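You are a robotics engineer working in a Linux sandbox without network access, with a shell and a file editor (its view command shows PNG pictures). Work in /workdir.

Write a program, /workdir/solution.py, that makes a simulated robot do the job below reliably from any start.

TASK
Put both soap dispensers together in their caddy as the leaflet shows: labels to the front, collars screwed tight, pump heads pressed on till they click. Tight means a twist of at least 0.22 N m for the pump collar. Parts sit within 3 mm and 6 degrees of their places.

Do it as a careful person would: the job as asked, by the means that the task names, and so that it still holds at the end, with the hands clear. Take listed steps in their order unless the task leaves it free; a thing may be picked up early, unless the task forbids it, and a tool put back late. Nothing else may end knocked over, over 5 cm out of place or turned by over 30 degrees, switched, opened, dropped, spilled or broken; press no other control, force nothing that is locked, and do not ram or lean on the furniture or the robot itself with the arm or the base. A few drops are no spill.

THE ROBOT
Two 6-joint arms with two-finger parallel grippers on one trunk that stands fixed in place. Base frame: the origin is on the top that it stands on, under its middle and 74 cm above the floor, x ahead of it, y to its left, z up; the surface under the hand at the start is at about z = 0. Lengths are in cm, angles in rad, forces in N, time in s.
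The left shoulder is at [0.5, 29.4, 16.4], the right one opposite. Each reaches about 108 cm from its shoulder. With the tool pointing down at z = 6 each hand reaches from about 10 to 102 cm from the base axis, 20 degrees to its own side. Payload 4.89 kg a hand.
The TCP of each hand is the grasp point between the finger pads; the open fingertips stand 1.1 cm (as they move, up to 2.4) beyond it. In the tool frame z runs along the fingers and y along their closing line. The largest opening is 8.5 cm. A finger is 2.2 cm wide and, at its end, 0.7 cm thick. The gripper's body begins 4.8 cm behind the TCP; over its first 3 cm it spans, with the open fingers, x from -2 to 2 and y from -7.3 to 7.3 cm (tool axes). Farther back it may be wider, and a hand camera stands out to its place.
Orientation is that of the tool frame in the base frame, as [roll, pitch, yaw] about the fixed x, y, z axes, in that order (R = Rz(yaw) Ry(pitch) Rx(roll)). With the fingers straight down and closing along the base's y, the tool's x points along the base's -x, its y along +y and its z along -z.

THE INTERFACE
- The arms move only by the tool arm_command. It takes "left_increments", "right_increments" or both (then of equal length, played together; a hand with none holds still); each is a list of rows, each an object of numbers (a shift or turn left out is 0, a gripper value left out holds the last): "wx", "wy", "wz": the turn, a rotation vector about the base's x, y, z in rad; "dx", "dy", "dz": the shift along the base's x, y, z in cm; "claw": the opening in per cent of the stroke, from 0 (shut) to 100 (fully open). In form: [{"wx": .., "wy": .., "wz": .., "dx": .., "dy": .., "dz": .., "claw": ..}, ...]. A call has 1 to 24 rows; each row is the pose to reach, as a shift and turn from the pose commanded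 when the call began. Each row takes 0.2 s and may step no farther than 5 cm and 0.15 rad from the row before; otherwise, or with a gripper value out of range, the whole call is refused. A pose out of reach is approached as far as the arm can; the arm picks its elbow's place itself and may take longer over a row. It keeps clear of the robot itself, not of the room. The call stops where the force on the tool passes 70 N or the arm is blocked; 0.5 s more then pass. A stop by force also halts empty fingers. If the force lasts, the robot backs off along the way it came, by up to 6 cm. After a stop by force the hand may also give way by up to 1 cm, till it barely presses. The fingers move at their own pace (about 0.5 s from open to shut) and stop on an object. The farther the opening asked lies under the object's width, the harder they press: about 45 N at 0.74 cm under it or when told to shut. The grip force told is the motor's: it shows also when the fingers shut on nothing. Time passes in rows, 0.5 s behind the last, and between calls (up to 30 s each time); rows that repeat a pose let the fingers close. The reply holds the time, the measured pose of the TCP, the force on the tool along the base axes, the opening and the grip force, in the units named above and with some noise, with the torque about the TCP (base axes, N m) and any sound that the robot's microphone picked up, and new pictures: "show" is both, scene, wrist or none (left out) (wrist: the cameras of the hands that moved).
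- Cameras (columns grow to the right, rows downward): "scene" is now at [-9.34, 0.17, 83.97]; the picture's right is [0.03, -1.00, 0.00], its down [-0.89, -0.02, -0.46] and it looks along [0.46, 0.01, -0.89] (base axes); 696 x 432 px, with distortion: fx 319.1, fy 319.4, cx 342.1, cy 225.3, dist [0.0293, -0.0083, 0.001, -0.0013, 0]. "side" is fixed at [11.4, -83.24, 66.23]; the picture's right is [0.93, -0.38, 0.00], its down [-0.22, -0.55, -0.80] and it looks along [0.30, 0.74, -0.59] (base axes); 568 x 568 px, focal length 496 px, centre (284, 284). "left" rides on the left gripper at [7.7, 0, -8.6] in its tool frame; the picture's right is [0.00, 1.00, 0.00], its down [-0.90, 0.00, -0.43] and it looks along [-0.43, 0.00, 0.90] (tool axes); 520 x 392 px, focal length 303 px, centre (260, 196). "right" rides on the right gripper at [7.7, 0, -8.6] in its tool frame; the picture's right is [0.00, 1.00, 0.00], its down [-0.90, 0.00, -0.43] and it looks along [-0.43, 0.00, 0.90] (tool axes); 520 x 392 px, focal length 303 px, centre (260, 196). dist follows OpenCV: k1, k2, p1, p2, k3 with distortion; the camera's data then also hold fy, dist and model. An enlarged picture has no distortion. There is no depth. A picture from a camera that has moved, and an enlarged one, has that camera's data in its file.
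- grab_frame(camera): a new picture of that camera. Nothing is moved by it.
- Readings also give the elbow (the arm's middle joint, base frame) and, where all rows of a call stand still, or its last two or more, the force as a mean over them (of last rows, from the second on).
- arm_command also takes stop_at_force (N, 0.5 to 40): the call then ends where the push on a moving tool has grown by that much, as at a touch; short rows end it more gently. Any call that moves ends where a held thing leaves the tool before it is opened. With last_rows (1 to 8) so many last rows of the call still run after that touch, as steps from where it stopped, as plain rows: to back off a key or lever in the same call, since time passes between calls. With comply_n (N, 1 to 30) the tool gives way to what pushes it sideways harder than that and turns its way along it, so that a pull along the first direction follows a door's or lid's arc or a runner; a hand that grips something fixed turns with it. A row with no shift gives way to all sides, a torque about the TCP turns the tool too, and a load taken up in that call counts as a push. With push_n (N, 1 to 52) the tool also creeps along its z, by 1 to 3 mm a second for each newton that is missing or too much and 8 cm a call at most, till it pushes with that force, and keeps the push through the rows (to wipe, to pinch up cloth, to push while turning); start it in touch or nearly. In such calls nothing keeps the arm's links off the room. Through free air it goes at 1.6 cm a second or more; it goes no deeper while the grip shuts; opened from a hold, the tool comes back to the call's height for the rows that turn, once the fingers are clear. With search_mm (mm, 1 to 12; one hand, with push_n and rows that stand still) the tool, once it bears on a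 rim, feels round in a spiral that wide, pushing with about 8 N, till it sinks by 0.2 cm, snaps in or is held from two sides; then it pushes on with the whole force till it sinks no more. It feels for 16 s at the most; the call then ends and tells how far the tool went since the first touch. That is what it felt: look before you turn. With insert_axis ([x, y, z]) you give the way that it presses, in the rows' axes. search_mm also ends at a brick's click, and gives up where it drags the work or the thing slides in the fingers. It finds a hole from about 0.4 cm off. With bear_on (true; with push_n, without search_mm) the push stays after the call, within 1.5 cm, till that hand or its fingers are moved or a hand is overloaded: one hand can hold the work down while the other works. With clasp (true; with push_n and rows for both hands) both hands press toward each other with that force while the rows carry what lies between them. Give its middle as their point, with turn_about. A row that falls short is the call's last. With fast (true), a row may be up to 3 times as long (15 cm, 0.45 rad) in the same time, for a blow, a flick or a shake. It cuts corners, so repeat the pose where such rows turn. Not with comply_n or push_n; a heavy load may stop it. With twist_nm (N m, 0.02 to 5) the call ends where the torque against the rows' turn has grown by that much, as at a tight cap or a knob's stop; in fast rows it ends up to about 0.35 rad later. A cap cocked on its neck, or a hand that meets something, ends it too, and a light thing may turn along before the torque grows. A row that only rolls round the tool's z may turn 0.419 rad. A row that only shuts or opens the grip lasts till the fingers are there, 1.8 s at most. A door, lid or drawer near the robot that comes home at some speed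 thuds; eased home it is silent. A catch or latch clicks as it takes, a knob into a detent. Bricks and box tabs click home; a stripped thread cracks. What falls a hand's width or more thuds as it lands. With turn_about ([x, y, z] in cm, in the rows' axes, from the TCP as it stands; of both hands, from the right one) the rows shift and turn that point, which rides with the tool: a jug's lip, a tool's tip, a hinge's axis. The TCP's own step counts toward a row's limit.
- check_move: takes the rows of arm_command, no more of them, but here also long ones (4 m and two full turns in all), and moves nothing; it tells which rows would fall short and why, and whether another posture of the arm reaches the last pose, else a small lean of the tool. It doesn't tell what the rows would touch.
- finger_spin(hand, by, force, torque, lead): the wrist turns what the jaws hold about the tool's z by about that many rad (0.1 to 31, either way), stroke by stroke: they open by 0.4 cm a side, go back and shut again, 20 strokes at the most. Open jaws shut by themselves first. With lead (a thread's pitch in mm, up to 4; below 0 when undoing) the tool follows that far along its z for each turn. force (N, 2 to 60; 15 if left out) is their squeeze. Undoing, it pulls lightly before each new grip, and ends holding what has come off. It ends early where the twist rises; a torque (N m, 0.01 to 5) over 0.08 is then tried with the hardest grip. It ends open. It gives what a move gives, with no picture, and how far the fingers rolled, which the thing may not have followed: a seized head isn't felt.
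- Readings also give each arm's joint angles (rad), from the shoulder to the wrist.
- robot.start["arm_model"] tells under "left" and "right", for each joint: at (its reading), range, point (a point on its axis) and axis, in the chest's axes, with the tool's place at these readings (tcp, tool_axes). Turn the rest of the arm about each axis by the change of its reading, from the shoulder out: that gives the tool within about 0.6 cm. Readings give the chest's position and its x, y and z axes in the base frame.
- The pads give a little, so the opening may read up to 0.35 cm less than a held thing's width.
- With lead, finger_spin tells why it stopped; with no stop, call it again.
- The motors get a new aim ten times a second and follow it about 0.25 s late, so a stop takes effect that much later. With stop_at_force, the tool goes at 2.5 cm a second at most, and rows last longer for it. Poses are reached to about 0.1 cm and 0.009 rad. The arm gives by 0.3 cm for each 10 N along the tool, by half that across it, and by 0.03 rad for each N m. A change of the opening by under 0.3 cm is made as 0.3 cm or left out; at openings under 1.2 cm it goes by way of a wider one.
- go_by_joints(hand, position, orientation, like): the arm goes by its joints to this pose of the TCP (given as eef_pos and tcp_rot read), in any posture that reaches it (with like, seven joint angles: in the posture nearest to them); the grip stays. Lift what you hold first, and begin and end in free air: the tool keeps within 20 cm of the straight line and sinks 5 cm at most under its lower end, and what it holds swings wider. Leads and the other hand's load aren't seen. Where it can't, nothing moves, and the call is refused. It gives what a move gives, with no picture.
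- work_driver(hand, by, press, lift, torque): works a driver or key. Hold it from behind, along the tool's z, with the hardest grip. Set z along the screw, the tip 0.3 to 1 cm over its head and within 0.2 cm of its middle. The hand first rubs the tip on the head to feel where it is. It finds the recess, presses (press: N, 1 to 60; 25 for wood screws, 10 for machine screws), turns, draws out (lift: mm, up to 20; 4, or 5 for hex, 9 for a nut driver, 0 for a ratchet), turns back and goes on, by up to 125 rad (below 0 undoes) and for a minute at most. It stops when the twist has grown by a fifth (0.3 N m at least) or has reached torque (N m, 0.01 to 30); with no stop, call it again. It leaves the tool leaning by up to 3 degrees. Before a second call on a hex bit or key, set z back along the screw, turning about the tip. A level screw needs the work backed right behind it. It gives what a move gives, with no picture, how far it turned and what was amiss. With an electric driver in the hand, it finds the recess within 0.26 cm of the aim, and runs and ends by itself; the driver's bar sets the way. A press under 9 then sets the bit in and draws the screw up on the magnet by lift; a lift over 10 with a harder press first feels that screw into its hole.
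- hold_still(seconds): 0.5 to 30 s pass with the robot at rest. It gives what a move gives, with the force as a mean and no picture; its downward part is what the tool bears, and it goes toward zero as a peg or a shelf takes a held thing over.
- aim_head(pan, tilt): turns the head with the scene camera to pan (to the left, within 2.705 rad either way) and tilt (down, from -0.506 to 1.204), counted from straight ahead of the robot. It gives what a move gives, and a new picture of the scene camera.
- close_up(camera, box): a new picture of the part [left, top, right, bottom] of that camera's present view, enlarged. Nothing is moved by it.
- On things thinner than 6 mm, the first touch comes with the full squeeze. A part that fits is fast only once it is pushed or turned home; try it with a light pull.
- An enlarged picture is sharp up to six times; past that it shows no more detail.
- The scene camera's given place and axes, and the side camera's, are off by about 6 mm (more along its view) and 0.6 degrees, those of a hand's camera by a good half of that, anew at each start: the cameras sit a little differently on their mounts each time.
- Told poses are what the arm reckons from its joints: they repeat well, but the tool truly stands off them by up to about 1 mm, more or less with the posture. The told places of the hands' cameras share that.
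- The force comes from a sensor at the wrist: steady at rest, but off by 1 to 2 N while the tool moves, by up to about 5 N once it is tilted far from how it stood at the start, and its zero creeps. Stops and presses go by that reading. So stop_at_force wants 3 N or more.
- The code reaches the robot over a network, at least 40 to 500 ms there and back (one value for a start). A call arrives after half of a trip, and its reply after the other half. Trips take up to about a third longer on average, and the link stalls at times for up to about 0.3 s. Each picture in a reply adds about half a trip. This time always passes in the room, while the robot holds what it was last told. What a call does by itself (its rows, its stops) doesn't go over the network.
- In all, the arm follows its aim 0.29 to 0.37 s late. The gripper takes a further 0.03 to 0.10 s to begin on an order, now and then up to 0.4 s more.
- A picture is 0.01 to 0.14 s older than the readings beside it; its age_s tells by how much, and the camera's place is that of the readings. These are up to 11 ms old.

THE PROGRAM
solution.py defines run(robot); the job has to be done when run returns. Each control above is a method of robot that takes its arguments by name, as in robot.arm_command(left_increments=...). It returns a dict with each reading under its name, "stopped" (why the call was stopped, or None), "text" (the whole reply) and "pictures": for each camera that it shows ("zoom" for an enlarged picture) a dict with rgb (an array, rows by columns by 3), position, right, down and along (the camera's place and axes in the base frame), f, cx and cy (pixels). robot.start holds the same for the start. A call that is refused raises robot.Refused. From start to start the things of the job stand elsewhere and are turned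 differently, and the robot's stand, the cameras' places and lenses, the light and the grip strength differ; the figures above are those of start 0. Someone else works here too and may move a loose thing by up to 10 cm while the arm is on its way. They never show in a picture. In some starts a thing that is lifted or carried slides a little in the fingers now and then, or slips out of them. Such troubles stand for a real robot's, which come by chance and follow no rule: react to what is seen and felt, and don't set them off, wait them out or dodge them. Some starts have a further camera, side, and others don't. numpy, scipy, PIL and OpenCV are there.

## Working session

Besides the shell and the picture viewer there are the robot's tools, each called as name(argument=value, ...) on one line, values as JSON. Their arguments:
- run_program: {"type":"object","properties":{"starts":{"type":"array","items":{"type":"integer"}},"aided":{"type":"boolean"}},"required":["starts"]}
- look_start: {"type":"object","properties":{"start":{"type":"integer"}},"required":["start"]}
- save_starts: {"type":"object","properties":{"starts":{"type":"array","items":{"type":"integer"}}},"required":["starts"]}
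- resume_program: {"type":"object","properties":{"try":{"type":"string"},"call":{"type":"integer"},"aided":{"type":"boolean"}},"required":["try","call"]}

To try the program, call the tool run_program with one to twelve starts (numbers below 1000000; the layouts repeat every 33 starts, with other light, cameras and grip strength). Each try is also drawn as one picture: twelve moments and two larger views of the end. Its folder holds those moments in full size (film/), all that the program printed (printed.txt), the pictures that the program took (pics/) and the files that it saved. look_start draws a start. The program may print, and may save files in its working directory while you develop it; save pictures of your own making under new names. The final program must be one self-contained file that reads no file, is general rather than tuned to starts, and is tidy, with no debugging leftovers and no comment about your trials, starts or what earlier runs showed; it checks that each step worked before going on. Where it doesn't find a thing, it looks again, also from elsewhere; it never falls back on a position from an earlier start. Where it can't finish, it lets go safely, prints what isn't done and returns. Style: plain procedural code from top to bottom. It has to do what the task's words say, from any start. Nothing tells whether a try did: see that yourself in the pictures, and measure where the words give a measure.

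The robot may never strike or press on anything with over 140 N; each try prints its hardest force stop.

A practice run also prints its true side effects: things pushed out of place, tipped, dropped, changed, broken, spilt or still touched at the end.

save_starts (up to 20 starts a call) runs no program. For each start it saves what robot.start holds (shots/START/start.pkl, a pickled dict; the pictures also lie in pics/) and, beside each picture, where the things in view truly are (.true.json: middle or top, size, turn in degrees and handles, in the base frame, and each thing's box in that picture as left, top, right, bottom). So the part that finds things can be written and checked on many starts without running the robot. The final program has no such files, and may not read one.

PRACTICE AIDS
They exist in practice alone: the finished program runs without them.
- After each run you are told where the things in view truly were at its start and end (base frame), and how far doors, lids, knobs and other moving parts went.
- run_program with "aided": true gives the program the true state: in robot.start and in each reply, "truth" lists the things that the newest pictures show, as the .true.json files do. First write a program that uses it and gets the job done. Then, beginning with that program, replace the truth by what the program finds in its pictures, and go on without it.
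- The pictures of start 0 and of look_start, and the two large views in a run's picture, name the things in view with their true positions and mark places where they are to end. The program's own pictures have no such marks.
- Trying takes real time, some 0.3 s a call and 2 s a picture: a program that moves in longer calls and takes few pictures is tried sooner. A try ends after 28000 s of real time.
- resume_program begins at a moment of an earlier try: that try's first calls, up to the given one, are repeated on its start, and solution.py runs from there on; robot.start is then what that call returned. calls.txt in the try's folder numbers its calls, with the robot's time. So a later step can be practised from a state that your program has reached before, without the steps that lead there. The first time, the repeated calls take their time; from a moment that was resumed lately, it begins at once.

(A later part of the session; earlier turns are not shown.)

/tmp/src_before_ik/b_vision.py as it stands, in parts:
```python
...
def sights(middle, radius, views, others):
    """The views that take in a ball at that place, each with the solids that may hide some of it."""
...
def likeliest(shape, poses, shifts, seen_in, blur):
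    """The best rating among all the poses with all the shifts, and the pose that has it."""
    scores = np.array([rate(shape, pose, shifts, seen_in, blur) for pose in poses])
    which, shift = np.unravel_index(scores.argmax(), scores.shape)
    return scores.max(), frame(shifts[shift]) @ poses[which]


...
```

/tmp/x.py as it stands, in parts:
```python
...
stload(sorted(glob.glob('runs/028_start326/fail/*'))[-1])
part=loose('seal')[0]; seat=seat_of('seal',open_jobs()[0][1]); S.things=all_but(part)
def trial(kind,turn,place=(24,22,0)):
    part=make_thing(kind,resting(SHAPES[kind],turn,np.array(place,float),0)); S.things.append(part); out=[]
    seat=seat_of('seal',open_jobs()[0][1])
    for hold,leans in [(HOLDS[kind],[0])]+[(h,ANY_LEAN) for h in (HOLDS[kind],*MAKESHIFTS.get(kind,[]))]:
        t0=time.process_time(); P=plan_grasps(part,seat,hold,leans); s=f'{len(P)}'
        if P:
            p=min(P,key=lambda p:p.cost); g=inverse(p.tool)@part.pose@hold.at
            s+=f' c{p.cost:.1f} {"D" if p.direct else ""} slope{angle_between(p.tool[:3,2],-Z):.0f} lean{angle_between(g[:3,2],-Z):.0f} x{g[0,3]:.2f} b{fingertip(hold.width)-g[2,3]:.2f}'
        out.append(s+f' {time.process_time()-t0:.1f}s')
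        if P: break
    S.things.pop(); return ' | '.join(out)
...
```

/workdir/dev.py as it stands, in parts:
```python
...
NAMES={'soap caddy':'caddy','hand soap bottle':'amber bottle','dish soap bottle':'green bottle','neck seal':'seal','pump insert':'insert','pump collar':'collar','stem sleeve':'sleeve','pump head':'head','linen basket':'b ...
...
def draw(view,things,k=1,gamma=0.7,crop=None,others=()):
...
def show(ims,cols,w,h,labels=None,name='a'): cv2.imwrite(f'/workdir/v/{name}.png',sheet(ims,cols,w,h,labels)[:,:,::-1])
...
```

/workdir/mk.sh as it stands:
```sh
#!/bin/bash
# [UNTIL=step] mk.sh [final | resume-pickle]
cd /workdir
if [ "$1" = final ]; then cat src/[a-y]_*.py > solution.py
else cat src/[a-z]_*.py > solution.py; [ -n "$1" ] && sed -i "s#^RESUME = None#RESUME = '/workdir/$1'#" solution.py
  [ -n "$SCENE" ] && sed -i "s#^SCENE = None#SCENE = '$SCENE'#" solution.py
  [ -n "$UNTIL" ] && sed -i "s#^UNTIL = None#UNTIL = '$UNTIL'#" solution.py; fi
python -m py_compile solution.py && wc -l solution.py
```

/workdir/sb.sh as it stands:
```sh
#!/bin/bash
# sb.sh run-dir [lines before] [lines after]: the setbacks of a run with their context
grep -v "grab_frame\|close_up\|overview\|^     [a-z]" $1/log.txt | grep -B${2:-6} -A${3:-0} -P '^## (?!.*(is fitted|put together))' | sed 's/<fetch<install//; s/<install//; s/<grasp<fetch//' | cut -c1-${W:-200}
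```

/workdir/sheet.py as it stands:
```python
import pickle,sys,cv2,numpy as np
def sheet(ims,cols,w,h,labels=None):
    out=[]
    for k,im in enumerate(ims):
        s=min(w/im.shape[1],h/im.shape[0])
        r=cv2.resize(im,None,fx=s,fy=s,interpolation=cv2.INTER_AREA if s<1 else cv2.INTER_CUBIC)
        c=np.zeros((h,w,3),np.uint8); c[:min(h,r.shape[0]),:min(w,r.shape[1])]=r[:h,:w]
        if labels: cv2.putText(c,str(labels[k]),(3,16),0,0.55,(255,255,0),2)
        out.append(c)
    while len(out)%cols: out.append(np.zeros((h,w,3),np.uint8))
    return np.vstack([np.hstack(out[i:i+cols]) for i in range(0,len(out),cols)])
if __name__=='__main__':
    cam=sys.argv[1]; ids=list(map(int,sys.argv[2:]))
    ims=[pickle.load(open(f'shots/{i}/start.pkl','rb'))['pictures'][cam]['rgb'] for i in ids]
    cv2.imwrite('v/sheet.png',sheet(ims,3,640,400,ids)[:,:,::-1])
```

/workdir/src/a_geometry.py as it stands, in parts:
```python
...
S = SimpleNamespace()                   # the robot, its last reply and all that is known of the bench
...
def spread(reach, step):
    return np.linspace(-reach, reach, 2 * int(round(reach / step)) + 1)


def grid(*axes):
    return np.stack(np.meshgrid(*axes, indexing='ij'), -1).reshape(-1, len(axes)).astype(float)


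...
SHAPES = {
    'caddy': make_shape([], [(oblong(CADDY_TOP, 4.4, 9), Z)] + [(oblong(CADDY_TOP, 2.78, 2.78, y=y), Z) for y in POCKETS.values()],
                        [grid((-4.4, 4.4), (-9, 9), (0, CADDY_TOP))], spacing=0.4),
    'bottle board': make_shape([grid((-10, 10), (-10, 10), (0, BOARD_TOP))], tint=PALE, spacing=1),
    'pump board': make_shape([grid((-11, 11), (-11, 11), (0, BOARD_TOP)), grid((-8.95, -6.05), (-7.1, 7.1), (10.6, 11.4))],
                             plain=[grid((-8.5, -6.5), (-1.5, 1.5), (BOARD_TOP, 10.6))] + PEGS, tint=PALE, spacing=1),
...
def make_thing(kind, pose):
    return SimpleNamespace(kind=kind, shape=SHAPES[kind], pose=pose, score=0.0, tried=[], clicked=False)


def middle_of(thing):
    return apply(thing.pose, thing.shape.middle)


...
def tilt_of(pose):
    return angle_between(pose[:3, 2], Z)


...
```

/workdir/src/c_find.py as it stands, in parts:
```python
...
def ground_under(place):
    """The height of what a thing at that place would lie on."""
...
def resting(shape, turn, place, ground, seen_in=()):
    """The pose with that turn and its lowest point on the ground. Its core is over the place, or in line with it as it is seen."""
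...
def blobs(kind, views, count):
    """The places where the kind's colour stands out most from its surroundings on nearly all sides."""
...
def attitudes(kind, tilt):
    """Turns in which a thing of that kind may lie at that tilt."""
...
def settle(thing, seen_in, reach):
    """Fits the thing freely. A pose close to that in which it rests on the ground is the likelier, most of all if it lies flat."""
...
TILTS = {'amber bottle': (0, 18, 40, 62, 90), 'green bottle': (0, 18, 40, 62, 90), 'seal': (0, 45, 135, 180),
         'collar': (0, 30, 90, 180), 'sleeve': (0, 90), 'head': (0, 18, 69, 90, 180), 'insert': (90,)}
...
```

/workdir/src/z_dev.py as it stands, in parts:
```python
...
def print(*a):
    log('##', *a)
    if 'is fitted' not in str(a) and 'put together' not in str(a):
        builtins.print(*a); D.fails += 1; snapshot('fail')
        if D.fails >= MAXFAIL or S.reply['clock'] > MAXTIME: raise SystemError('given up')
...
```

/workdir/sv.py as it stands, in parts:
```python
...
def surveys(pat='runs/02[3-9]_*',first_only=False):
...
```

```bash
cd /workdir && export OPENBLAS_NUM_THREADS=1 && sed -i "s/place=(24,22,0)/place=(20,4,0)/; s/    seat=seat_of('seal',open_jobs()\[0\]\[1\])/    seat=seat_of('seal',open_jobs()[0][1]); seat[2,3]=SEATS.get(kind,SEATS['bottle']).height/" /tmp/x.py && cp /tmp/x.py t_plan.py && python t_plan.py
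```

```text
seal 0 20 252 c-0.2 D slope0 lean0 x-0.00 b0.45 0.3s
seal 0 130 264 c-0.2 D slope0 lean0 x-0.00 b0.45 0.3s
seal 180 20 0 0.0s | 0 1.1s | 100 c33.0  slope60 lean120 x-0.88 b0.35 0.6s
seal 180 130 0 0.0s | 0 1.0s | 103 c32.9  slope60 lean120 x-0.88 b0.35 0.6s
seal 12 20 170 c-0.8 D slope12 lean0 x-0.00 b0.45 0.2s
seal 12 130 162 c0.0 D slope12 lean0 x0.00 b0.45 0.2s
seal 168 20 0 0.0s | 20 c31.9  slope48 lean120 x-0.88 b0.20 1.1s
seal 168 130 0 0.0s | 32 c35.5  slope48 lean120 x-0.88 b0.20 1.1s
collar 180 20 0 0.0s | 730 c32.2  slope60 lean120 x-0.45 b0.70 2.2s
collar 180 130 0 0.0s | 773 c32.3  slope60 lean120 x-0.45 b0.70 2.3s
collar 90 20 0 0.0s | 1374 c11.7  slope30 lean60 x-0.00 b0.70 3.8s
collar 90 130 0 0.0s | 1719 c13.8  slope30 lean60 x0.00 b0.70 4.0s
sleeve 90 20 0 0.0s | 124 c13.6  slope30 lean60 x0.45 b0.35 1.0s
sleeve 90 130 0 0.0s | 151 c15.5  slope30 lean60 x0.45 b0.35 0.9s
head 0 20 22 c0.1 D slope0 lean0 x-0.00 b0.75 0.1s
head 0 130 20 c-0.1 D slope0 lean0 x-0.00 b0.75 0.1s
head 18 20 16 c-0.4 D slope18 lean0 x-0.00 b0.75 0.1s
head 18 130 20 c0.4 D slope18 lean0 x0.00 b0.75 0.1s
head 69 20 0 0.0s | 0 0.4s | 224 c10.1  slope27 lean45 x-0.45 b0.25 1.3s
head 69 130 0 0.0s | 0 0.4s | 246 c11.1  slope27 lean45 x0.45 b0.25 1.4s
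head 90 20 0 0.0s | 0 0.2s | 196 c16.6  slope34 lean60 x-0.45 b0.25 1.3s
head 90 130 0 0.0s | 0 0.3s | 308 c15.6  slope22 lean75 x0.00 b0.25 1.4s
head 180 20 0 0.0s | 42 c33.1  slope60 lean120 x-0.88 b0.50 0.5s
head 180 130 0 0.0s | 102 c34.1  slope60 lean120 x-0.88 b0.50 0.6s
insert 84 20 0 0.0s | 1674 c4.5 D slope24 lean60 x0.00 b1.00 6.6s
insert 84 130 0 0.0s | 1645 c7.0 D slope9 lean75 x-0.00 b1.00 6.4s
green bottle 90 20 0 0.0s | 68 c10.3  slope30 lean60 x0.00 b1.50 0.2s
green bottle 90 130 0 0.0s | 80 c12.9  slope15 lean75 x0.00 b1.50 0.2s
```

```bash
cd /workdir && ls runs/028_start326/fail; tail -3 runs/028_start326/calls.txt; UNTIL=insert ./mk.sh runs/028_start326/fail/$(ls runs/028_start326/fail | tail -1)
```

```text
0151.pkl
0179.pkl
0185.pkl
0192.pkl
190 287.4 s arm_command
191 288.5 s arm_command
192 288.6 s close_up
1899 solution.py
```

resume_program(try="runs/028_start326", call=192, aided=true)

```text
start 326: the program ran to its end; ended at 365 s after 51 calls; force stops 0; side effects: none; picture: runs/029_start326/film.png
truly, at the start (base frame, cm): soap caddy middle [36.2, -2.1, 1.8], turned -78.0 degrees; hand soap bottle middle [40.6, 30.9, 6.7], turned -93.0 degrees; neck seal middle [33.9, 41.3, 0.4], turned 38.0 degrees; pump insert middle [43.5, -20.5, 8.1], turned -90.0 degrees; stem sleeve middle [15.4, -3.1, 0.6], turned -60.0 degrees; dish soap bottle middle [19.5, 11.9, 5.7], turned -56.0 degrees; neck seal middle [18.4, 22.6, 0.4], turned -46.0 degrees; pump insert middle [43.5, -29.5, 8.1], turned -90.0 degrees; stem sleeve middle [46.5, -40.4, 0.6], turned 3.0 degrees; pump collar middle [28.0, -17.0, 2.0], turned -90.0 degrees; pump head middle [34.6, -20.5, 2.1], turned -90.0 degrees; pump collar middle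 [28.0, -33.0, 2.0], turned -90.0 degrees; pump head middle [34.6, -29.5, 2.1], turned -90.0 degrees; leaflet middle [59.0, -2.4, 13.3], turned -90.0 degrees; bottle board middle [35.0, 24.0, 0.7], turned -90.0 degrees; napkin middle [37.2, -53.3, 2.7], its own corners [[41.1, -53.1, 0.6], [45.0, -59.4, 2.5], [28.7, -66.2, 0.7], [29.4, -41.4, 4.4]], 36% lying open
truly, at the end (base frame, cm): soap caddy middle [36.2, -2.1, 1.8], turned -78.0 degrees; hand soap bottle middle [35.2, 2.5, 6.5], turned -77.0 degrees; neck seal middle [37.2, -6.5, 11.9], turned -39.0 degrees; pump insert middle [43.5, -20.5, 8.1], turned -90.0 degrees; stem sleeve middle [15.4, -3.1, 0.6], turned -60.0 degrees; dish soap bottle middle [37.2, -6.5, 6.5], turned -77.0 degrees; neck seal middle [35.2, 2.5, 11.9], turned 70.0 degrees; pump insert middle [43.5, -29.5, 8.1], turned -90.0 degrees; stem sleeve middle [46.5, -40.4, 0.6], turned 3.0 degrees; pump collar middle [28.0, -17.0, 2.0], turned -90.0 degrees; pump head middle [34.6, -20.5, 2.1], turned -90.0 degrees; pump collar middle [28.0, -33.0, 2.0], turned -90.0 degrees; pump head middle [34.6, -29.5, 2.1], turned -90.0 degrees; leaflet middle [59.0, -2.4, 13.3], turned -90.0 degrees; bottle board middle [35.0, 24.0, 0.7], turned -90.0 degrees; pump board middle [36.0, -25.0, 5.7], turned -90.0 degrees
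```

```bash
cd /workdir && grep -v "close_up\|grab_frame" runs/029_start326/log.txt | cut -c1-190 | head -36
```

```text
===== install [('seal', 'amber bottle')] call 192 cpu 0 real 372
194 290s L travel<reach_one<inspect<grasp n2  p[22.37 13.37 11.12] tilt35 yaw11 gap8.51 g0 F[ 1.2  0.1 -0.4]  
197 295s L travel<reach_one<inspect<grasp n20  p[26.98 15.23 16.23] tilt46 yaw-107 gap8.51 g0 F[ 0.8 -1.3 -0.5]  
198 296s L travel<reach_one<inspect<grasp n2  p[26.93 15.22  9.47] tilt47 yaw-107 gap8.51 g0 F[ 1.6 -0.7 -0.6]  
    recognise seal 0.45 at[19.23 18.34  0.8 ] tilt180.0 yaw-171 err[ 0.13 -0.06  0.  ] truetilt180 dyaw-159
201 304s L travel<hover_over<grasp<fetch n20  p[24.29 22.44 21.14] tilt59 yaw28 gap3.52 g0 F[ 2.4 -1.8  0.4]  
202 305s L travel<hover_over<grasp<fetch n5  p[24.22 22.52  5.42] tilt60 yaw39 gap3.52 g0 F[ 2.8 -2.9  0.6]  
    plan 1 left cost32.8 gap3.5 directFalse nearFalse p[20.29 19.2   2.45] z[-0.67 -0.55 -0.5 ] y[-0.63  0.77 -0.  ]
    recognise seal 0.45 at[19.22 18.36  0.8 ] tilt180.0 yaw-174 err[ 0.12 -0.04 -0.  ] truetilt180 dyaw-162
205 308s L travel<hover_over<grasp<fetch n2  p[24.54 22.23  5.43] tilt60 yaw36 gap3.52 g0 F[ 2.5 -1.7  0.1]  
    plan 1 left cost32.0 gap3.5 directFalse nearTrue p[20.32 19.16  2.45] z[-0.7  -0.51 -0.5 ] y[-0.59  0.81 -0.  ]
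206 311s L feel<grasp<fetch<install n13 {'stop_at_force': 8} p[20.38 19.12  2.46] tilt60 yaw36 gap3.52 g0 F[ 3.3 -1.9  0.9]  
207 312s L set_gap<take_hold<grasp<fetch n1  p[20.32 19.16  2.49] tilt60 yaw36 gap1.98 g17 F[ 3.  -1.9  1. ]  
208 313s L glide<rise<lift<fetch n1  p[20.28 19.18  3.46] tilt60 yaw36 gap1.98 g17 F[ 2.6 -2.1 -0.3]  
209 314s L glide<lift<fetch<install n2  p[23.14 21.16  5.47] tilt60 yaw36 gap1.98 g18 F[ 2.7 -1.9  0.5]  
    grip [-0.81 -0.08  2.03] axis [-0.87  0.    0.5 ] seal 0.36 at[22.1  20.29  3.76] tilt179.9 yaw-174 err[ 0.2  -0.01 -0.04] truetilt180 dyaw-162
212 320s L travel<reach_one<set_down<fetch n20  p[28.49  2.61 16.97] tilt34 yaw-54 gap1.98 g17 F[ 1.6 -1.  -0.4]  
213 323s L travel<reach_one<set_down<fetch n9  p[24.07 -3.65  5.81] tilt45 yaw-90 gap1.98 g17 F[ 2.1 -0.5 -0.2]  
214 326s L feel<set_down<fetch<install n15 {'stop_at_force': 4} p[24.09 -3.78  2.48] tilt45 yaw-90 gap1.98 g17 F[ 2.4 -1.6  0.8]  
215 328s L set_gap<let_go<set_down<fetch n1  p[24.09 -3.78  2.48] tilt45 yaw-90 gap3.20 g0 F[ 2.1 -1.2  0.8]  
216 329s L glide<set_down<fetch<install n3  p[24.04  0.52  6.71] tilt45 yaw-90 gap3.20 g0 F[ 1.9 -0.5 -0.6]  
218 334s L travel<reach_one<inspect<grasp n20  p[23.2   1.1  11.63] tilt37 yaw-4 gap8.51 g0 F[ 1.8 -0.7  0.4]  
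221 339s L travel<reach_one<inspect<grasp n20  p[28.98 -3.09 15.72] tilt35 yaw101 gap8.51 g0 F[ 1.6 -1.5  0.3]  
222 340s L travel<reach_one<inspect<grasp n1  p[28.97 -2.9  12.55] tilt35 yaw102 gap8.51 g0 F[ 1.8 -0.6  0.8]  
    recognise seal 0.63 at[24.41 -5.59  0.  ] tilt0.0 yaw-0 err[0.11 0.01 0.  ] truetilt0 dyaw35
225 345s L travel<hover_over<grasp<fetch n14  p[24.35 -5.66  8.65] tilt0 yaw59 gap4.19 g0 F[-0.2 -0.2 -0.7]  
    plan 3 left cost0.0 gap4.2 directTrue nearFalse p[24.41 -5.59  2.65] z[ 0.  0. -1.] y[-0.86  0.51  0.  ]
    recognise seal 0.68 at[24.41 -5.58  0.  ] tilt0.0 yaw1 err[0.11 0.02 0.  ] truetilt0 dyaw36
228 347s L travel<hover_over<grasp<fetch n2  p[24.42 -5.56  8.67] tilt0 yaw61 gap4.19 g0 F[-0.1 -0.6 -0.8]  
    plan 3 left cost-0.4 gap4.2 directTrue nearTrue p[24.41 -5.58  2.65] z[-0.  0. -1.] y[-0.88  0.48  0.  ]
229 350s L feel<grasp<fetch<install n13 {'stop_at_force': 8} p[24.45 -5.58  2.58] tilt0 yaw61 gap4.19 g0 F[ 0.   0.4 -0.4]  
230 352s L set_gap<take_hold<grasp<fetch n1  p[24.45 -5.58  2.61] tilt0 yaw61 gap2.72 g17 F[ 0.1  0.5 -0.4]  
231 353s L glide<rise<lift<fetch n1  p[24.44 -5.57  3.64] tilt0 yaw61 gap2.72 g17 F[ 0.6 -0.2 -0.9]  
232 354s L glide<lift<fetch<install n2  p[24.44 -5.55  7.55] tilt0 yaw61 gap2.72 g18 F[-0.3 -0.1 -0.7]  
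234 356s L travel<reach_one<put_on<install n9  p[33.46  3.08 21.71] tilt0 yaw72 gap2.72 g17 F[ 0.2 -0.3 -0.2]  
    grip [-0.12 -0.08  2.58] axis [ 0. -0. -1.] seal 0.34 at[33.58  3.17 19.13] tilt0.3 yaw12 err[0.18 0.07 0.03] truetilt1 dyaw35
```

```bash
cd /workdir && for n in 314 297; do echo == $n; W=190 ./sb.sh runs/028_start$n 3 12 | grep -v "travel\|home"; done | head -90
```

```text
== 314
76 128s R glide<rise<lift<fetch n2  p[18.65 27.02 10.72] tilt0 yaw84 gap5.41 g31 F[ 0.2  0.1 -2.2]  
77 129s R glide<lift n2  p[18.65 27.07 14.73] tilt0 yaw85 gap5.47 g0 F[ 0.1  0.2 -0.5]  
## 130 s: the amber bottle slipped out of the fingers
    spare head 0.15 at[23.94 26.69 -0.  ] tilt0.0 yaw70 err[-10.22  38.43  -1.  ] truetilt0 dyaw-110
    spare seal 0.22 at[ 58.52 -18.57   0.  ] tilt0.0 yaw-0 err[ 36.62 -32.17   0.  ] truetilt0 dyaw-24
    spare sleeve 0.21 at[ 46.83 -13.3    1.86] tilt95.1 yaw-0 err[ 3.53 -7.83  0.2 ] truetilt0 dyaw35
    spare sleeve 0.15 at[ 27.58 -33.     0.86] tilt95.4 yaw142 err[-14.65 -27.86  -0.8 ] truetilt0 dyaw177
    cpu 54 corr {'left': array([ 0.29, -0.12,  0.54,  0.41,  0.11, -0.03]), 'right': array([-0.55, -0.23,  0.12, -0.31, -0.24,  0.53])}
    spare head 0.15 at[24.05 26.49 -0.  ] tilt0.0 yaw75 err[-10.21  38.27  -1.  ] truetilt0 dyaw-105
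    spare seal 0.22 at[ 58.47 -18.51   0.  ] tilt0.0 yaw0 err[ 36.57 -32.11   0.  ] truetilt0 dyaw-24
    spare sleeve 0.15 at[24.05 28.65  1.78] tilt92.0 yaw-173 err[-18.05  34.13   0.16] truetilt0 dyaw-138
    spare sleeve 0.14 at[ 28.3  -34.04   0.87] tilt86.8 yaw-34 err[-13.85 -28.77  -0.69] truetilt0 dyaw1
    cpu 84 corr {'left': array([ 0.29, -0.12,  0.54,  0.41,  0.11, -0.03]), 'right': array([-0.55, -0.23,  0.12, -0.31, -0.24,  0.53])}
    recognise amber bottle 0.12 at[28.97 21.89  3.13] tilt89.2 yaw87 err[-1.86 -0.14 -0.1 ] truetilt90 dyaw-89
## 242 s: the amber bottle is not where it was seen
    spare head 0.15 at[24.   26.75 -0.  ] tilt0.0 yaw68 err[-10.11  38.47  -1.  ] truetilt0 dyaw-112
    spare seal 0.22 at[ 58.5  -18.56   0.  ] tilt0.0 yaw-0 err[ 36.6  -32.16   0.  ] truetilt0 dyaw-24
    spare sleeve 0.19 at[ 43.28 -13.27   1.1 ] tilt7.8 yaw-0 err[ 0.53 -7.71  0.09] truetilt0 dyaw35
    cpu 103 corr {'left': array([ 0.29, -0.12,  0.54,  0.41,  0.11, -0.03]), 'right': array([-0.55, -0.23,  0.12, -0.31, -0.24,  0.53])}
    spare head 0.18 at[23.88 26.64 -0.  ] tilt0.0 yaw-53 err[-9.93 36.09 -1.  ] truetilt0 dyaw127
    spare seal 0.23 at[ 58.49 -18.43   0.  ] tilt0.0 yaw-0 err[ 36.59 -32.03   0.  ] truetilt0 dyaw-24
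    spare sleeve 0.15 at[25.22 28.99  0.83] tilt93.5 yaw17 err[-18.08  34.49  -0.81] truetilt0 dyaw52
    cpu 139 corr {'left': array([ 0.29, -0.12,  0.54,  0.41,  0.11, -0.03]), 'right': array([-0.55, -0.23,  0.12, -0.31, -0.24,  0.53])}
    recognise amber bottle 0.42 at[19.65 22.81  3.22] tilt89.7 yaw85 err[ 0.08 -0.15 -0.05] truetilt90 dyaw-91
    label True [10.02  0.    0.   -0.53] amber bottle 0.42 at[19.65 22.81  3.22] tilt89.7 yaw-95 err[ 0.08 -0.15 -0.05] truetilt90 dyaw89
--
325 536s R set_gap<take_hold n1  p[22.83 27.01  2.75] tilt12 yaw177 gap2.69 g20 F[ 0.  -0.4  1.6]  
326 537s R glide<rise<lift<fetch n1  p[22.83 27.01  3.69] tilt11 yaw177 gap2.69 g20 F[0.2 0.2 0.2]  
327 538s R glide<lift n2  p[22.05 27.03  7.69] tilt12 yaw177 gap2.12 g0 F[ 0.5 -0.5  0.7] STOP stopped in row 2 (right hand): the held thing left the tool 
## 538 s: the seal slipped out of the fingers
328 540s R back_off n3  p[20.86 27.08 13.53] tilt12 yaw177 gap2.12 g0 F[ 0.4 -0.2  0.5]  
    spare head 0.15 at[ 68.48 -58.76  -0.  ] tilt0.0 yaw169 err[ 32.58 -39.    -1.  ] truetilt0 dyaw-11
    spare seal 0.22 at[ 58.48 -18.55   0.  ] tilt0.0 yaw-0 err[ 23.28 -21.65 -11.5 ] truetilt0 dyaw-20
    spare sleeve 0.17 at[25.13 29.3   0.74] tilt81.4 yaw179 err[-18.16  34.82  -0.77] truetilt0 dyaw-146
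    spare sleeve 0.13 at[ 25.   -18.21   0.7 ] tilt71.2 yaw-180 err[-18.27 -12.71  -0.71] truetilt0 dyaw-145
    cpu 171 corr {'left': array([ 0.29, -0.12,  0.54,  0.41,  0.11, -0.03]), 'right': array([-0.55, -0.23,  0.12, -0.31, -0.24,  0.53])}
    plan 3 right cost2.6 gap4.2 directTrue nearFalse p[22.2  29.06  2.65] z[-0. -0. -1.] y[-0.26 -0.97  0.  ]
    recognise seal 0.66 at[22.09 29.15  0.  ] tilt0.0 yaw-1 err[-0.01 -0.05  0.  ] truetilt0 dyaw-120
== 297
    plan 3 left cost-1.3 gap4.2 directTrue nearTrue p[26.81 24.26  3.65] z[-0.  0. -1.] y[-0.69  0.72  0.  ]
151 231s L feel<grasp n14 {'stop_at_force': 8} p[26.79 24.25  3.67] tilt0 yaw44 gap4.22 g0 F[-0.3 -0.1 -0.4]  
152 232s L set_gap<take_hold n1  p[26.79 24.25  3.67] tilt0 yaw44 gap2.21 g0 F[-0.3 -0.2 -0.3]  
## 232 s: the fingers missed the seal
153 233s L back_off n3  p[26.77 24.25  9.68] tilt0 yaw44 gap2.21 g0 F[-0.5 -0.6 -0.4]  
    recognise seal 0.02 at[26.88 24.2   1.  ] tilt0.0 yaw-1 err[-7.62  2.9   0.  ] truetilt0 dyaw21
## 240 s: the seal is not where it was seen
    spare seal 0.20 at[17.12  4.95  0.  ] tilt0.0 yaw0 err[-13.48   2.35 -11.5 ] truetilt0 dyaw-76
    spare seal 0.13 at[ 20.62 -25.94   0.  ] tilt0.0 yaw-0 err[ -9.98 -28.54 -11.5 ] truetilt0 dyaw-76
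    spare sleeve 0.18 at[ 49.05 -43.97   0.  ] tilt0.0 yaw0 err[ 28.25 -18.27   0.  ] truetilt0 dyaw82
    cpu 63 corr {'left': array([ 0.36,  0.15,  0.49,  0.15, -0.04,  0.02]), 'right': array([ 0.34, -0.32, -0.3 , -0.27,  0.04,  0.3 ])}
    plan 3 left cost-0.5 gap4.2 directTrue nearFalse p[34.54 21.3   3.65] z[-0.  0. -1.] y[0.7  0.71 0.  ]
    recognise seal 0.57 at[34.42 21.35  1.  ] tilt0.0 yaw0 err[-0.08  0.05  0.  ] truetilt0 dyaw22
    plan 3 left cost-1.3 gap4.2 directTrue nearTrue p[34.42 21.35  3.65] z[-0.  0. -1.] y[ 0.71  0.71 -0.  ]
190 286s L feel<grasp n14 {'stop_at_force': 8} p[34.4  21.41  3.68] tilt0 yaw-45 gap4.22 g0 F[ 0.3  0.1 -0.3]  
191 287s L set_gap<take_hold n1  p[34.4  21.41  3.68] tilt0 yaw-45 gap2.72 g25 F[ 0.   0.  -0.5]  
192 288s L glide<rise<lift<fetch n1  p[34.38 21.4   4.65] tilt0 yaw-45 gap2.72 g24 F[ 0.3 -0.8 -0.6]  
--
234 345s R feel<grasp n14 {'stop_at_force': 8} p[ 43.51 -20.42  14.46] tilt0 yaw41 gap2.21 g0 F[ 0.1 -0.3  0.9]  
235 347s R set_gap<take_hold n1  p[ 43.51 -20.42  14.45] tilt0 yaw41 gap0.75 g42 F[0. 0. 1.]  
236 349s R glide<rise<lift<fetch n6  p[ 43.5  -20.44  27.31] tilt0 yaw41 gap0.00 g32 F[-0.1  0.3  0.3] STOP stopped in row 6 (right hand): the held thing left the tool 
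## 349 s: the insert slipped out of the fingers
237 350s R set_gap<let_go<back_off n1  p[ 43.51 -20.44  27.31] tilt0 yaw41 gap1.19 g0 F[-0.1  0.1  0.4]  
    spare sleeve 0.14 at[ 47.21 -13.65  -0.  ] tilt0.0 yaw-0 err[26.41 12.05 -0.  ] truetilt0 dyaw82
    spare sleeve 0.13 at[ 28.17 -43.17   0.  ] tilt0.0 yaw1 err[  7.37 -17.47   0.  ] truetilt0 dyaw83
    cpu 79 corr {'left': array([ 0.36,  0.15,  0.49,  0.15, -0.04,  0.02]), 'right': array([ 0.34, -0.32, -0.3 , -0.27,  0.04,  0.3 ])}
    plan 4 right cost-0.2 gap2.2 directTrue nearFalse p[ 43.62 -20.57  14.41] z[ 0. -0. -1.] y[-0.7   0.72 -0.  ]
    recognise insert 0.43 at[ 43.55 -20.49   1.4 ] tilt0.0 yaw177 err[ 0.05  0.01 -0.  ] truetilt0 dyaw-21
    plan 4 right cost-1.4 gap2.2 directTrue nearTrue p[ 43.55 -20.49  14.41] z[ 0.  0. -1.] y[-0.67  0.75 -0.  ]
268 390s R feel<grasp n14 {'stop_at_force': 8} p[ 43.55 -20.53  14.45] tilt0 yaw42 gap2.11 g0 F[-0.1 -0.3  1.1]  
269 391s R set_gap<take_hold n1  p[ 43.55 -20.53  14.45] tilt0 yaw42 gap0.75 g42 F[-0.3 -0.4  0.6]  
```

```bash
cd /workdir && ls runs/028_start314/d | head -50 | tr '\n' ' '; grep -n "amber" runs/028_start314/log.txt | cut -c1-160 | head -20; cat sh.py
```

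```text
0056_survey0.jpg 0056_survey1.jpg 0056_survey2.jpg 0056_survey3.jpg 0056_survey4.jpg 0056_survey5.jpg 0064_rec_amber.jpg 0071_rec_amber.jpg 0100_survey0.jpg 0100_survey1.jpg 0100_survey2.jpg 0100_survey3.jpg 0100_survey4.jpg 0100_survey5.jpg 0137_survey0.jpg 0137_survey1.jpg 0137_survey10.jpg 0137_survey2.jpg 0137_survey3.jpg 0137_survey4.jpg 0137_survey5.jpg 0137_survey6.jpg 0137_survey7.jpg 0137_survey8.jpg 0137_survey9.jpg 0143_rec_amber.jpg 0165_survey0.jpg 0165_survey1.jpg 0165_survey2.jpg 0165_survey3.jpg 0165_survey4.jpg 0165_survey5.jpg 0205_survey0.jpg 0205_survey1.jpg 0205_survey10.jpg 0205_survey11.jpg 0205_survey2.jpg 0205_survey3.jpg 0205_survey4.jpg 0205_survey5.jpg 0205_survey6.jpg 0205_survey7.jpg 0205_survey8.jpg 0205_survey9.jpg 0211_rec_amber.jpg 0214_rec_amber.jpg 0221_grip_amber.jpg 0234_rec_amber.jpg 0237_rec_amber.jpg 0247_grip_amber.jpg 1:===== survey [('bottle', 'amber bottle')] call 0 cpu 0 real 0
47:     amber bottle 0.43 at[18.69 27.09 -0.  ] tilt0.0 yaw-7 err[ 0.09 -0.01 -0.05] truetilt0 dyaw179
60:===== install [('bottle', 'amber bottle')] call 56 cpu 34 real 200
66:    recognise amber bottle 0.53 at[18.67 26.99 -0.  ] tilt0.0 yaw-5 err[ 0.07 -0.11 -0.05] truetilt0 dyaw-179
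67:    label True [ 0.   -2.2  -2.86 -0.83] amber bottle 0.53 at[18.67 26.99 -0.  ] tilt0.0 yaw175 err[ 0.07 -0.11 -0.05] truetilt0 dyaw1
74:    recognise amber bottle 0.52 at[18.67 27.01 -0.  ] tilt0.0 yaw175 err[ 0.07 -0.09 -0.05] truetilt0 dyaw1
75:    label True [ 0.   -4.06 -2.82 -0.83] amber bottle 0.52 at[18.67 27.01 -0.  ] tilt0.0 yaw175 err[ 0.07 -0.09 -0.05] truetilt0 dyaw1
83:## 130 s: the amber bottle slipped out of the fingers
149:     amber bottle 0.17 at[29.1  22.01  3.14] tilt88.9 yaw90 err[-1.73 -0.15 -0.05] truetilt90 dyaw-86
169:    recognise amber bottle 0.12 at[28.97 21.89  3.13] tilt89.2 yaw87 err[-1.86 -0.14 -0.1 ] truetilt90 dyaw-89
170:## 242 s: the amber bottle is not where it was seen
237:     amber bottle 0.22 at[19.61 22.46  3.39] tilt93.7 yaw100 err[ 0.05 -0.19 -0.27] truetilt90 dyaw-76
256:    recognise amber bottle 0.42 at[19.65 22.81  3.22] tilt89.7 yaw85 err[ 0.08 -0.15 -0.05] truetilt90 dyaw-91
257:    label True [10.02  0.    0.   -0.53] amber bottle 0.42 at[19.65 22.81  3.22] tilt89.7 yaw-95 err[ 0.08 -0.15 -0.05] truetilt90 dyaw89
261:    recognise amber bottle 0.41 at[19.63 22.83  3.2 ] tilt89.7 yaw-95 err[ 0.07 -0.12 -0.07] truetilt90 dyaw89
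262:    label True [19.37  0.    0.    0.  ] amber bottle 0.41 at[19.63 22.83  3.2 ] tilt89.7 yaw-95 err[ 0.07 -0.12 -0.07] truetilt90 dyaw89
270:    grip [-4.4  0.   1.7] axis [ 0.97 -0.   -0.25] amber bottle 0.13 at[20.52 21.39  7.74] tilt89.8 yaw-95 err[ 0.05  0.03 -0.03] truetilt90 dyaw89
281:    recognise amber bottle 0.59 at[18.11  2.95  0.  ] tilt0.0 yaw59 err[ 0.01 -0.15 -0.05] truetilt0 dyaw0
282:    label True [ 4.31 -1.93  0.    0.  ] amber bottle 0.59 at[18.11  2.95  0.  ] tilt0.0 yaw59 err[ 0.01 -0.15 -0.05] truetilt0 dyaw0
286:    recognise amber bottle 0.57 at[18.11  2.93  0.  ] tilt0.0 yaw59 err[ 0.01 -0.17 -0.05] truetilt0 dyaw0
import sys,cv2,pickle,os
from sheet import sheet
# usage: sh.py out cols w h files...   (pkl pictures are turned by 180 degrees)
out,cols,w,h=sys.argv[1],int(sys.argv[2]),int(sys.argv[3]),int(sys.argv[4])
ims=[pickle.load(open(f,'rb'))['rgb'][::-1,::-1].copy() if f.endswith('pkl') else cv2.imread(f)[:,:,::-1] for f in sys.argv[5:]]
cv2.imwrite(out,sheet(ims,cols,w,h,[os.path.basename(f)[:-4] for f in sys.argv[5:]])[:,:,::-1])
```

```bash
cd /workdir && d=runs/028_start314/d; python sh.py v/a.png 3 430 324 $d/0100_survey{3,4,5}.jpg $d/0143_rec_amber.jpg $d/0165_survey{3,4}.jpg $d/0211_rec_amber.jpg $d/0221_grip_amber.jpg $d/0165_survey5.jpg
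```

```text
(no output)
```

View /workdir/v/a.png

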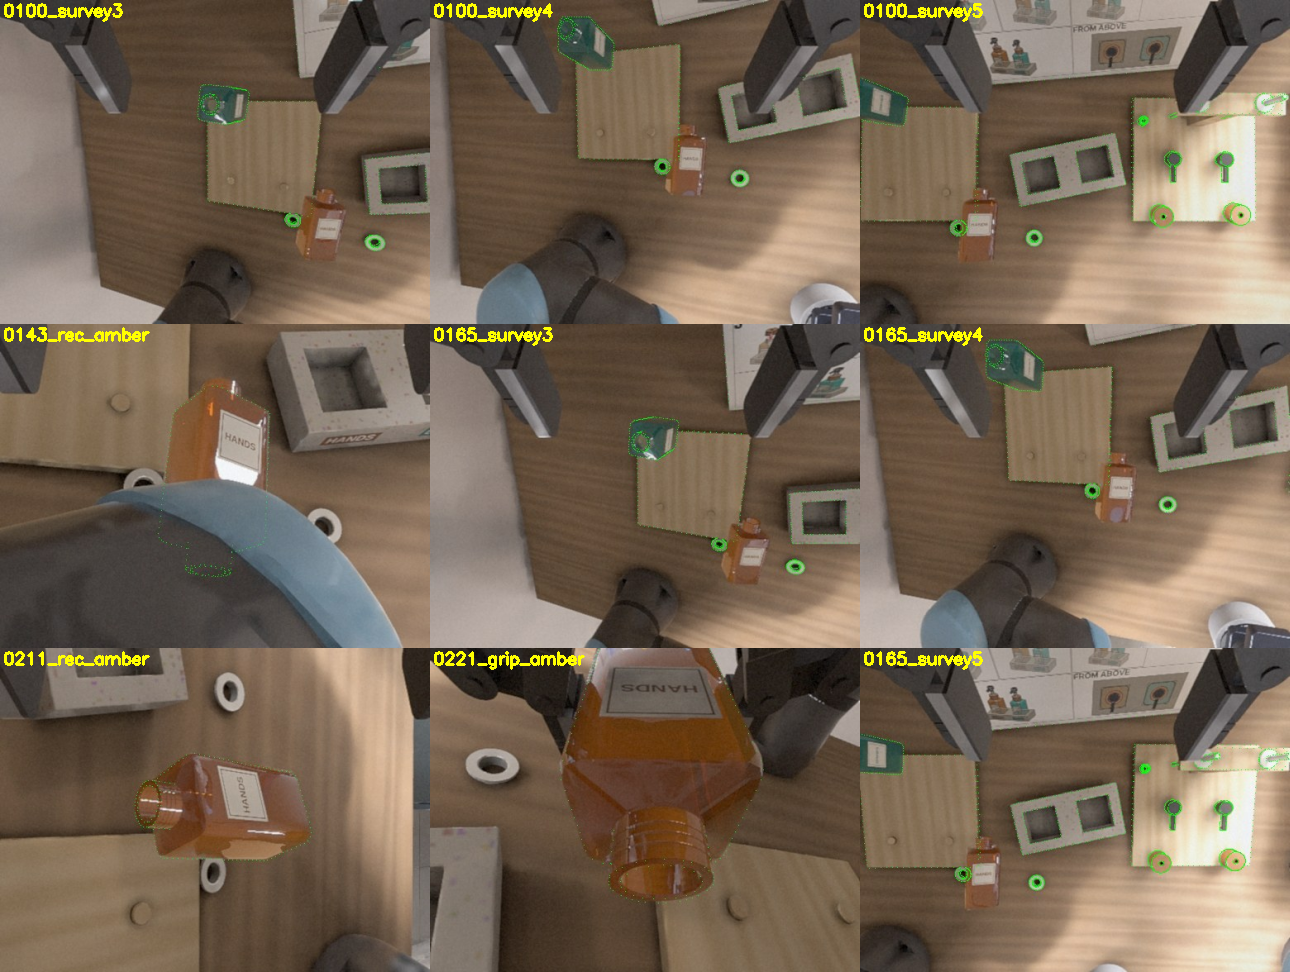

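```bash
cd /workdir && export OPENBLAS_NUM_THREADS=1 && cat > /tmp/x.py <<'E'
import sys; sys.path.insert(0,'/workdir')
from sv import *
import dev
ims=[]
for name,views,truth,allt in list(surveys('runs/028_start314'))[1:5]:
    pass
for name,views,truth,allt in surveys('runs/028_start314'):
    if name[-1] not in '123': continue
    tr=[t for t in truth if NAMES[t['name']]=='amber bottle'][0]; print(name,tr['centre'],tr['tilt'],tr['yaw'])
    places=blobs('amber bottle',views,3); print(places)
    kind='amber bottle'; shape=SHAPES[kind]
    for place in places[:2]:
        ground=ground_under(place); step=0.7; reach=3; shifts = grid(spread(reach, step), spread(reach, step), [0])
        seen_in = sights(np.r_[place[:2], ground + shape.middle[2]], shape.radius + reach, views, S.things)
        for tilt in TILTS[kind]:
            sc,pose=likeliest(shape, [resting(shape, turn, place, ground, seen_in) for turn in attitudes(kind, tilt)], shifts, seen_in, step / 2)
            t=make_thing(kind,pose); e0=middle_of(t)-tr['centre']; s=settle(t,seen_in,.7*step)
            print('  ',ground,tilt,round(sc,2),e0.round(1),'->',round(s,2),(middle_of(t)-tr['centre']).round(1),round(tilt_of(t.pose)))
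            if tilt==90 and place is places[0]: ims+=[draw(v,[t],2,crop=(np.array(tr['centre']),20)) for v,_ in seen_in[-3:]]
show(ims,3,330,330)
E
python /tmp/x.py
```

```text
028_start314#1 [25.2, 22.5, 3.3] 90 -94.0
[array([50.6, 36.4,  2.7]), array([53.6, 33.4,  5.7]), array([ 2. , 67. ,  5.7])]
   0.0 0 0.3 [25.5 13.   2.4] -> 0.13 [25.2 12.9  2.4] 0
   0.0 18 0.29 [23.9 11.2  3.1] -> 0.07 [23.8 11.3  2.9] 19
   0.0 40 0.26 [24.8 10.7  3.2] -> 0.06 [24.6 10.5  3.4] 40
   0.0 62 0.27 [23.5 10.8  1.7] -> 0.07 [23.6 11.   0.7] 65
   0.0 90 0.36 [25.4 10.8 -0.6] -> 0.08 [25.8 11.  -0.8] 92
   0.0 0 0.28 [25.8 13.5  2.4] -> 0.1 [25.3 13.8  2.4] 0
   0.0 18 0.28 [25.4 14.2  3.1] -> 0.08 [25.4 14.3  3.2] 16
   0.0 40 0.25 [25.  10.5  3.2] -> 0.07 [24.7 10.1  3.7] 37
   0.0 62 0.22 [26.5 10.8  2.4] -> 0.03 [26.  10.4  3.3] 62
   0.0 90 0.32 [25.8  9.1 -0.6] -> 0.09 [25.6  9.  -1.2] 87
028_start314#2 [25.2, 22.5, 3.3] 90 -94.0
[array([50. , 32.2,  5.7]), array([52.4, 37.6,  5.7]), array([53.6, 46. ,  2.7])]
   0.0 0 0.23 [25.1 13.   2.4] -> 0.05 [24.9 12.7  2.3] 0
   0.0 18 0.25 [23.5  8.   3.1] -> 0.06 [23.3  7.7  3.4] 19
   0.0 40 0.22 [25.  12.4  3.2] -> 0.05 [25.  12.4  2.9] 43
   0.0 62 0.22 [22.9  6.3  1.7] -> 0.04 [22.6  6.1  0.9] 60
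   0.0 90 0.3 [25.6  9.9 -0.6] -> 0.08 [25.4 10.  -0.6] 90
   0.0 0 0.23 [25.2 14.6  2.4] -> 0.07 [25.3 14.8  2.4] 0
   0.0 18 0.26 [25.6 16.8  3.1] -> 0.08 [25.6 16.8  3. ] 19
   0.0 40 0.21 [25.6 14.8  3.2] -> 0.06 [25.3 14.6  3.6] 43
   0.0 62 0.2 [25.1 14.   1.7] -> 0.05 [24.9 13.8  2.3] 60
   0.0 90 0.22 [25.9 12.7 -0.6] -> 0.01 [26.  12.7 -0.5] 100
028_start314#3 [25.2, 22.5, 3.3] 90 -94.0
[array([49.1, 32.8,  5.7]), array([ 2.6, 67. ,  5.7]), array([28.4, 22. ,  2.7])]
   0.0 0 0.25 [24.1 11.4  2.4] -> 0.06 [23.8 11.4  2.3] 0
   0.0 18 0.29 [24.1 11.2  3.1] -> 0.11 [24.1 11.3  2.3] 16
   0.0 40 0.24 [24.1 10.7  3.2] -> 0.09 [24.1 10.7  2.6] 39
   0.0 62 0.26 [23.9 10.   1.7] -> 0.07 [23.8  9.9  1.1] 66
   0.0 90 0.29 [25.9  9.2 -0.6] -> 0.06 [25.6  9.2 -1.5] 84
   0.0 0 0.07 [-26.5  42.5   2.4] -> 0.0 [-26.5  42.2   2.1] 6
   0.0 18 0.11 [-21.1  41.8   2.9] -> 0.03 [-21.1  42.1   2.8] 18
   0.0 40 0.19 [-21.9  41.    3.2] -> 0.06 [-21.9  41.3   3.1] 42
   0.0 62 0.2 [-20.2  43.6   1.7] -> 0.06 [-20.4  43.5   1.8] 60
   0.0 90 0.24 [-22.5  45.7  -0.6] -> 0.1 [-22.4  45.4  -0.6] 90
```

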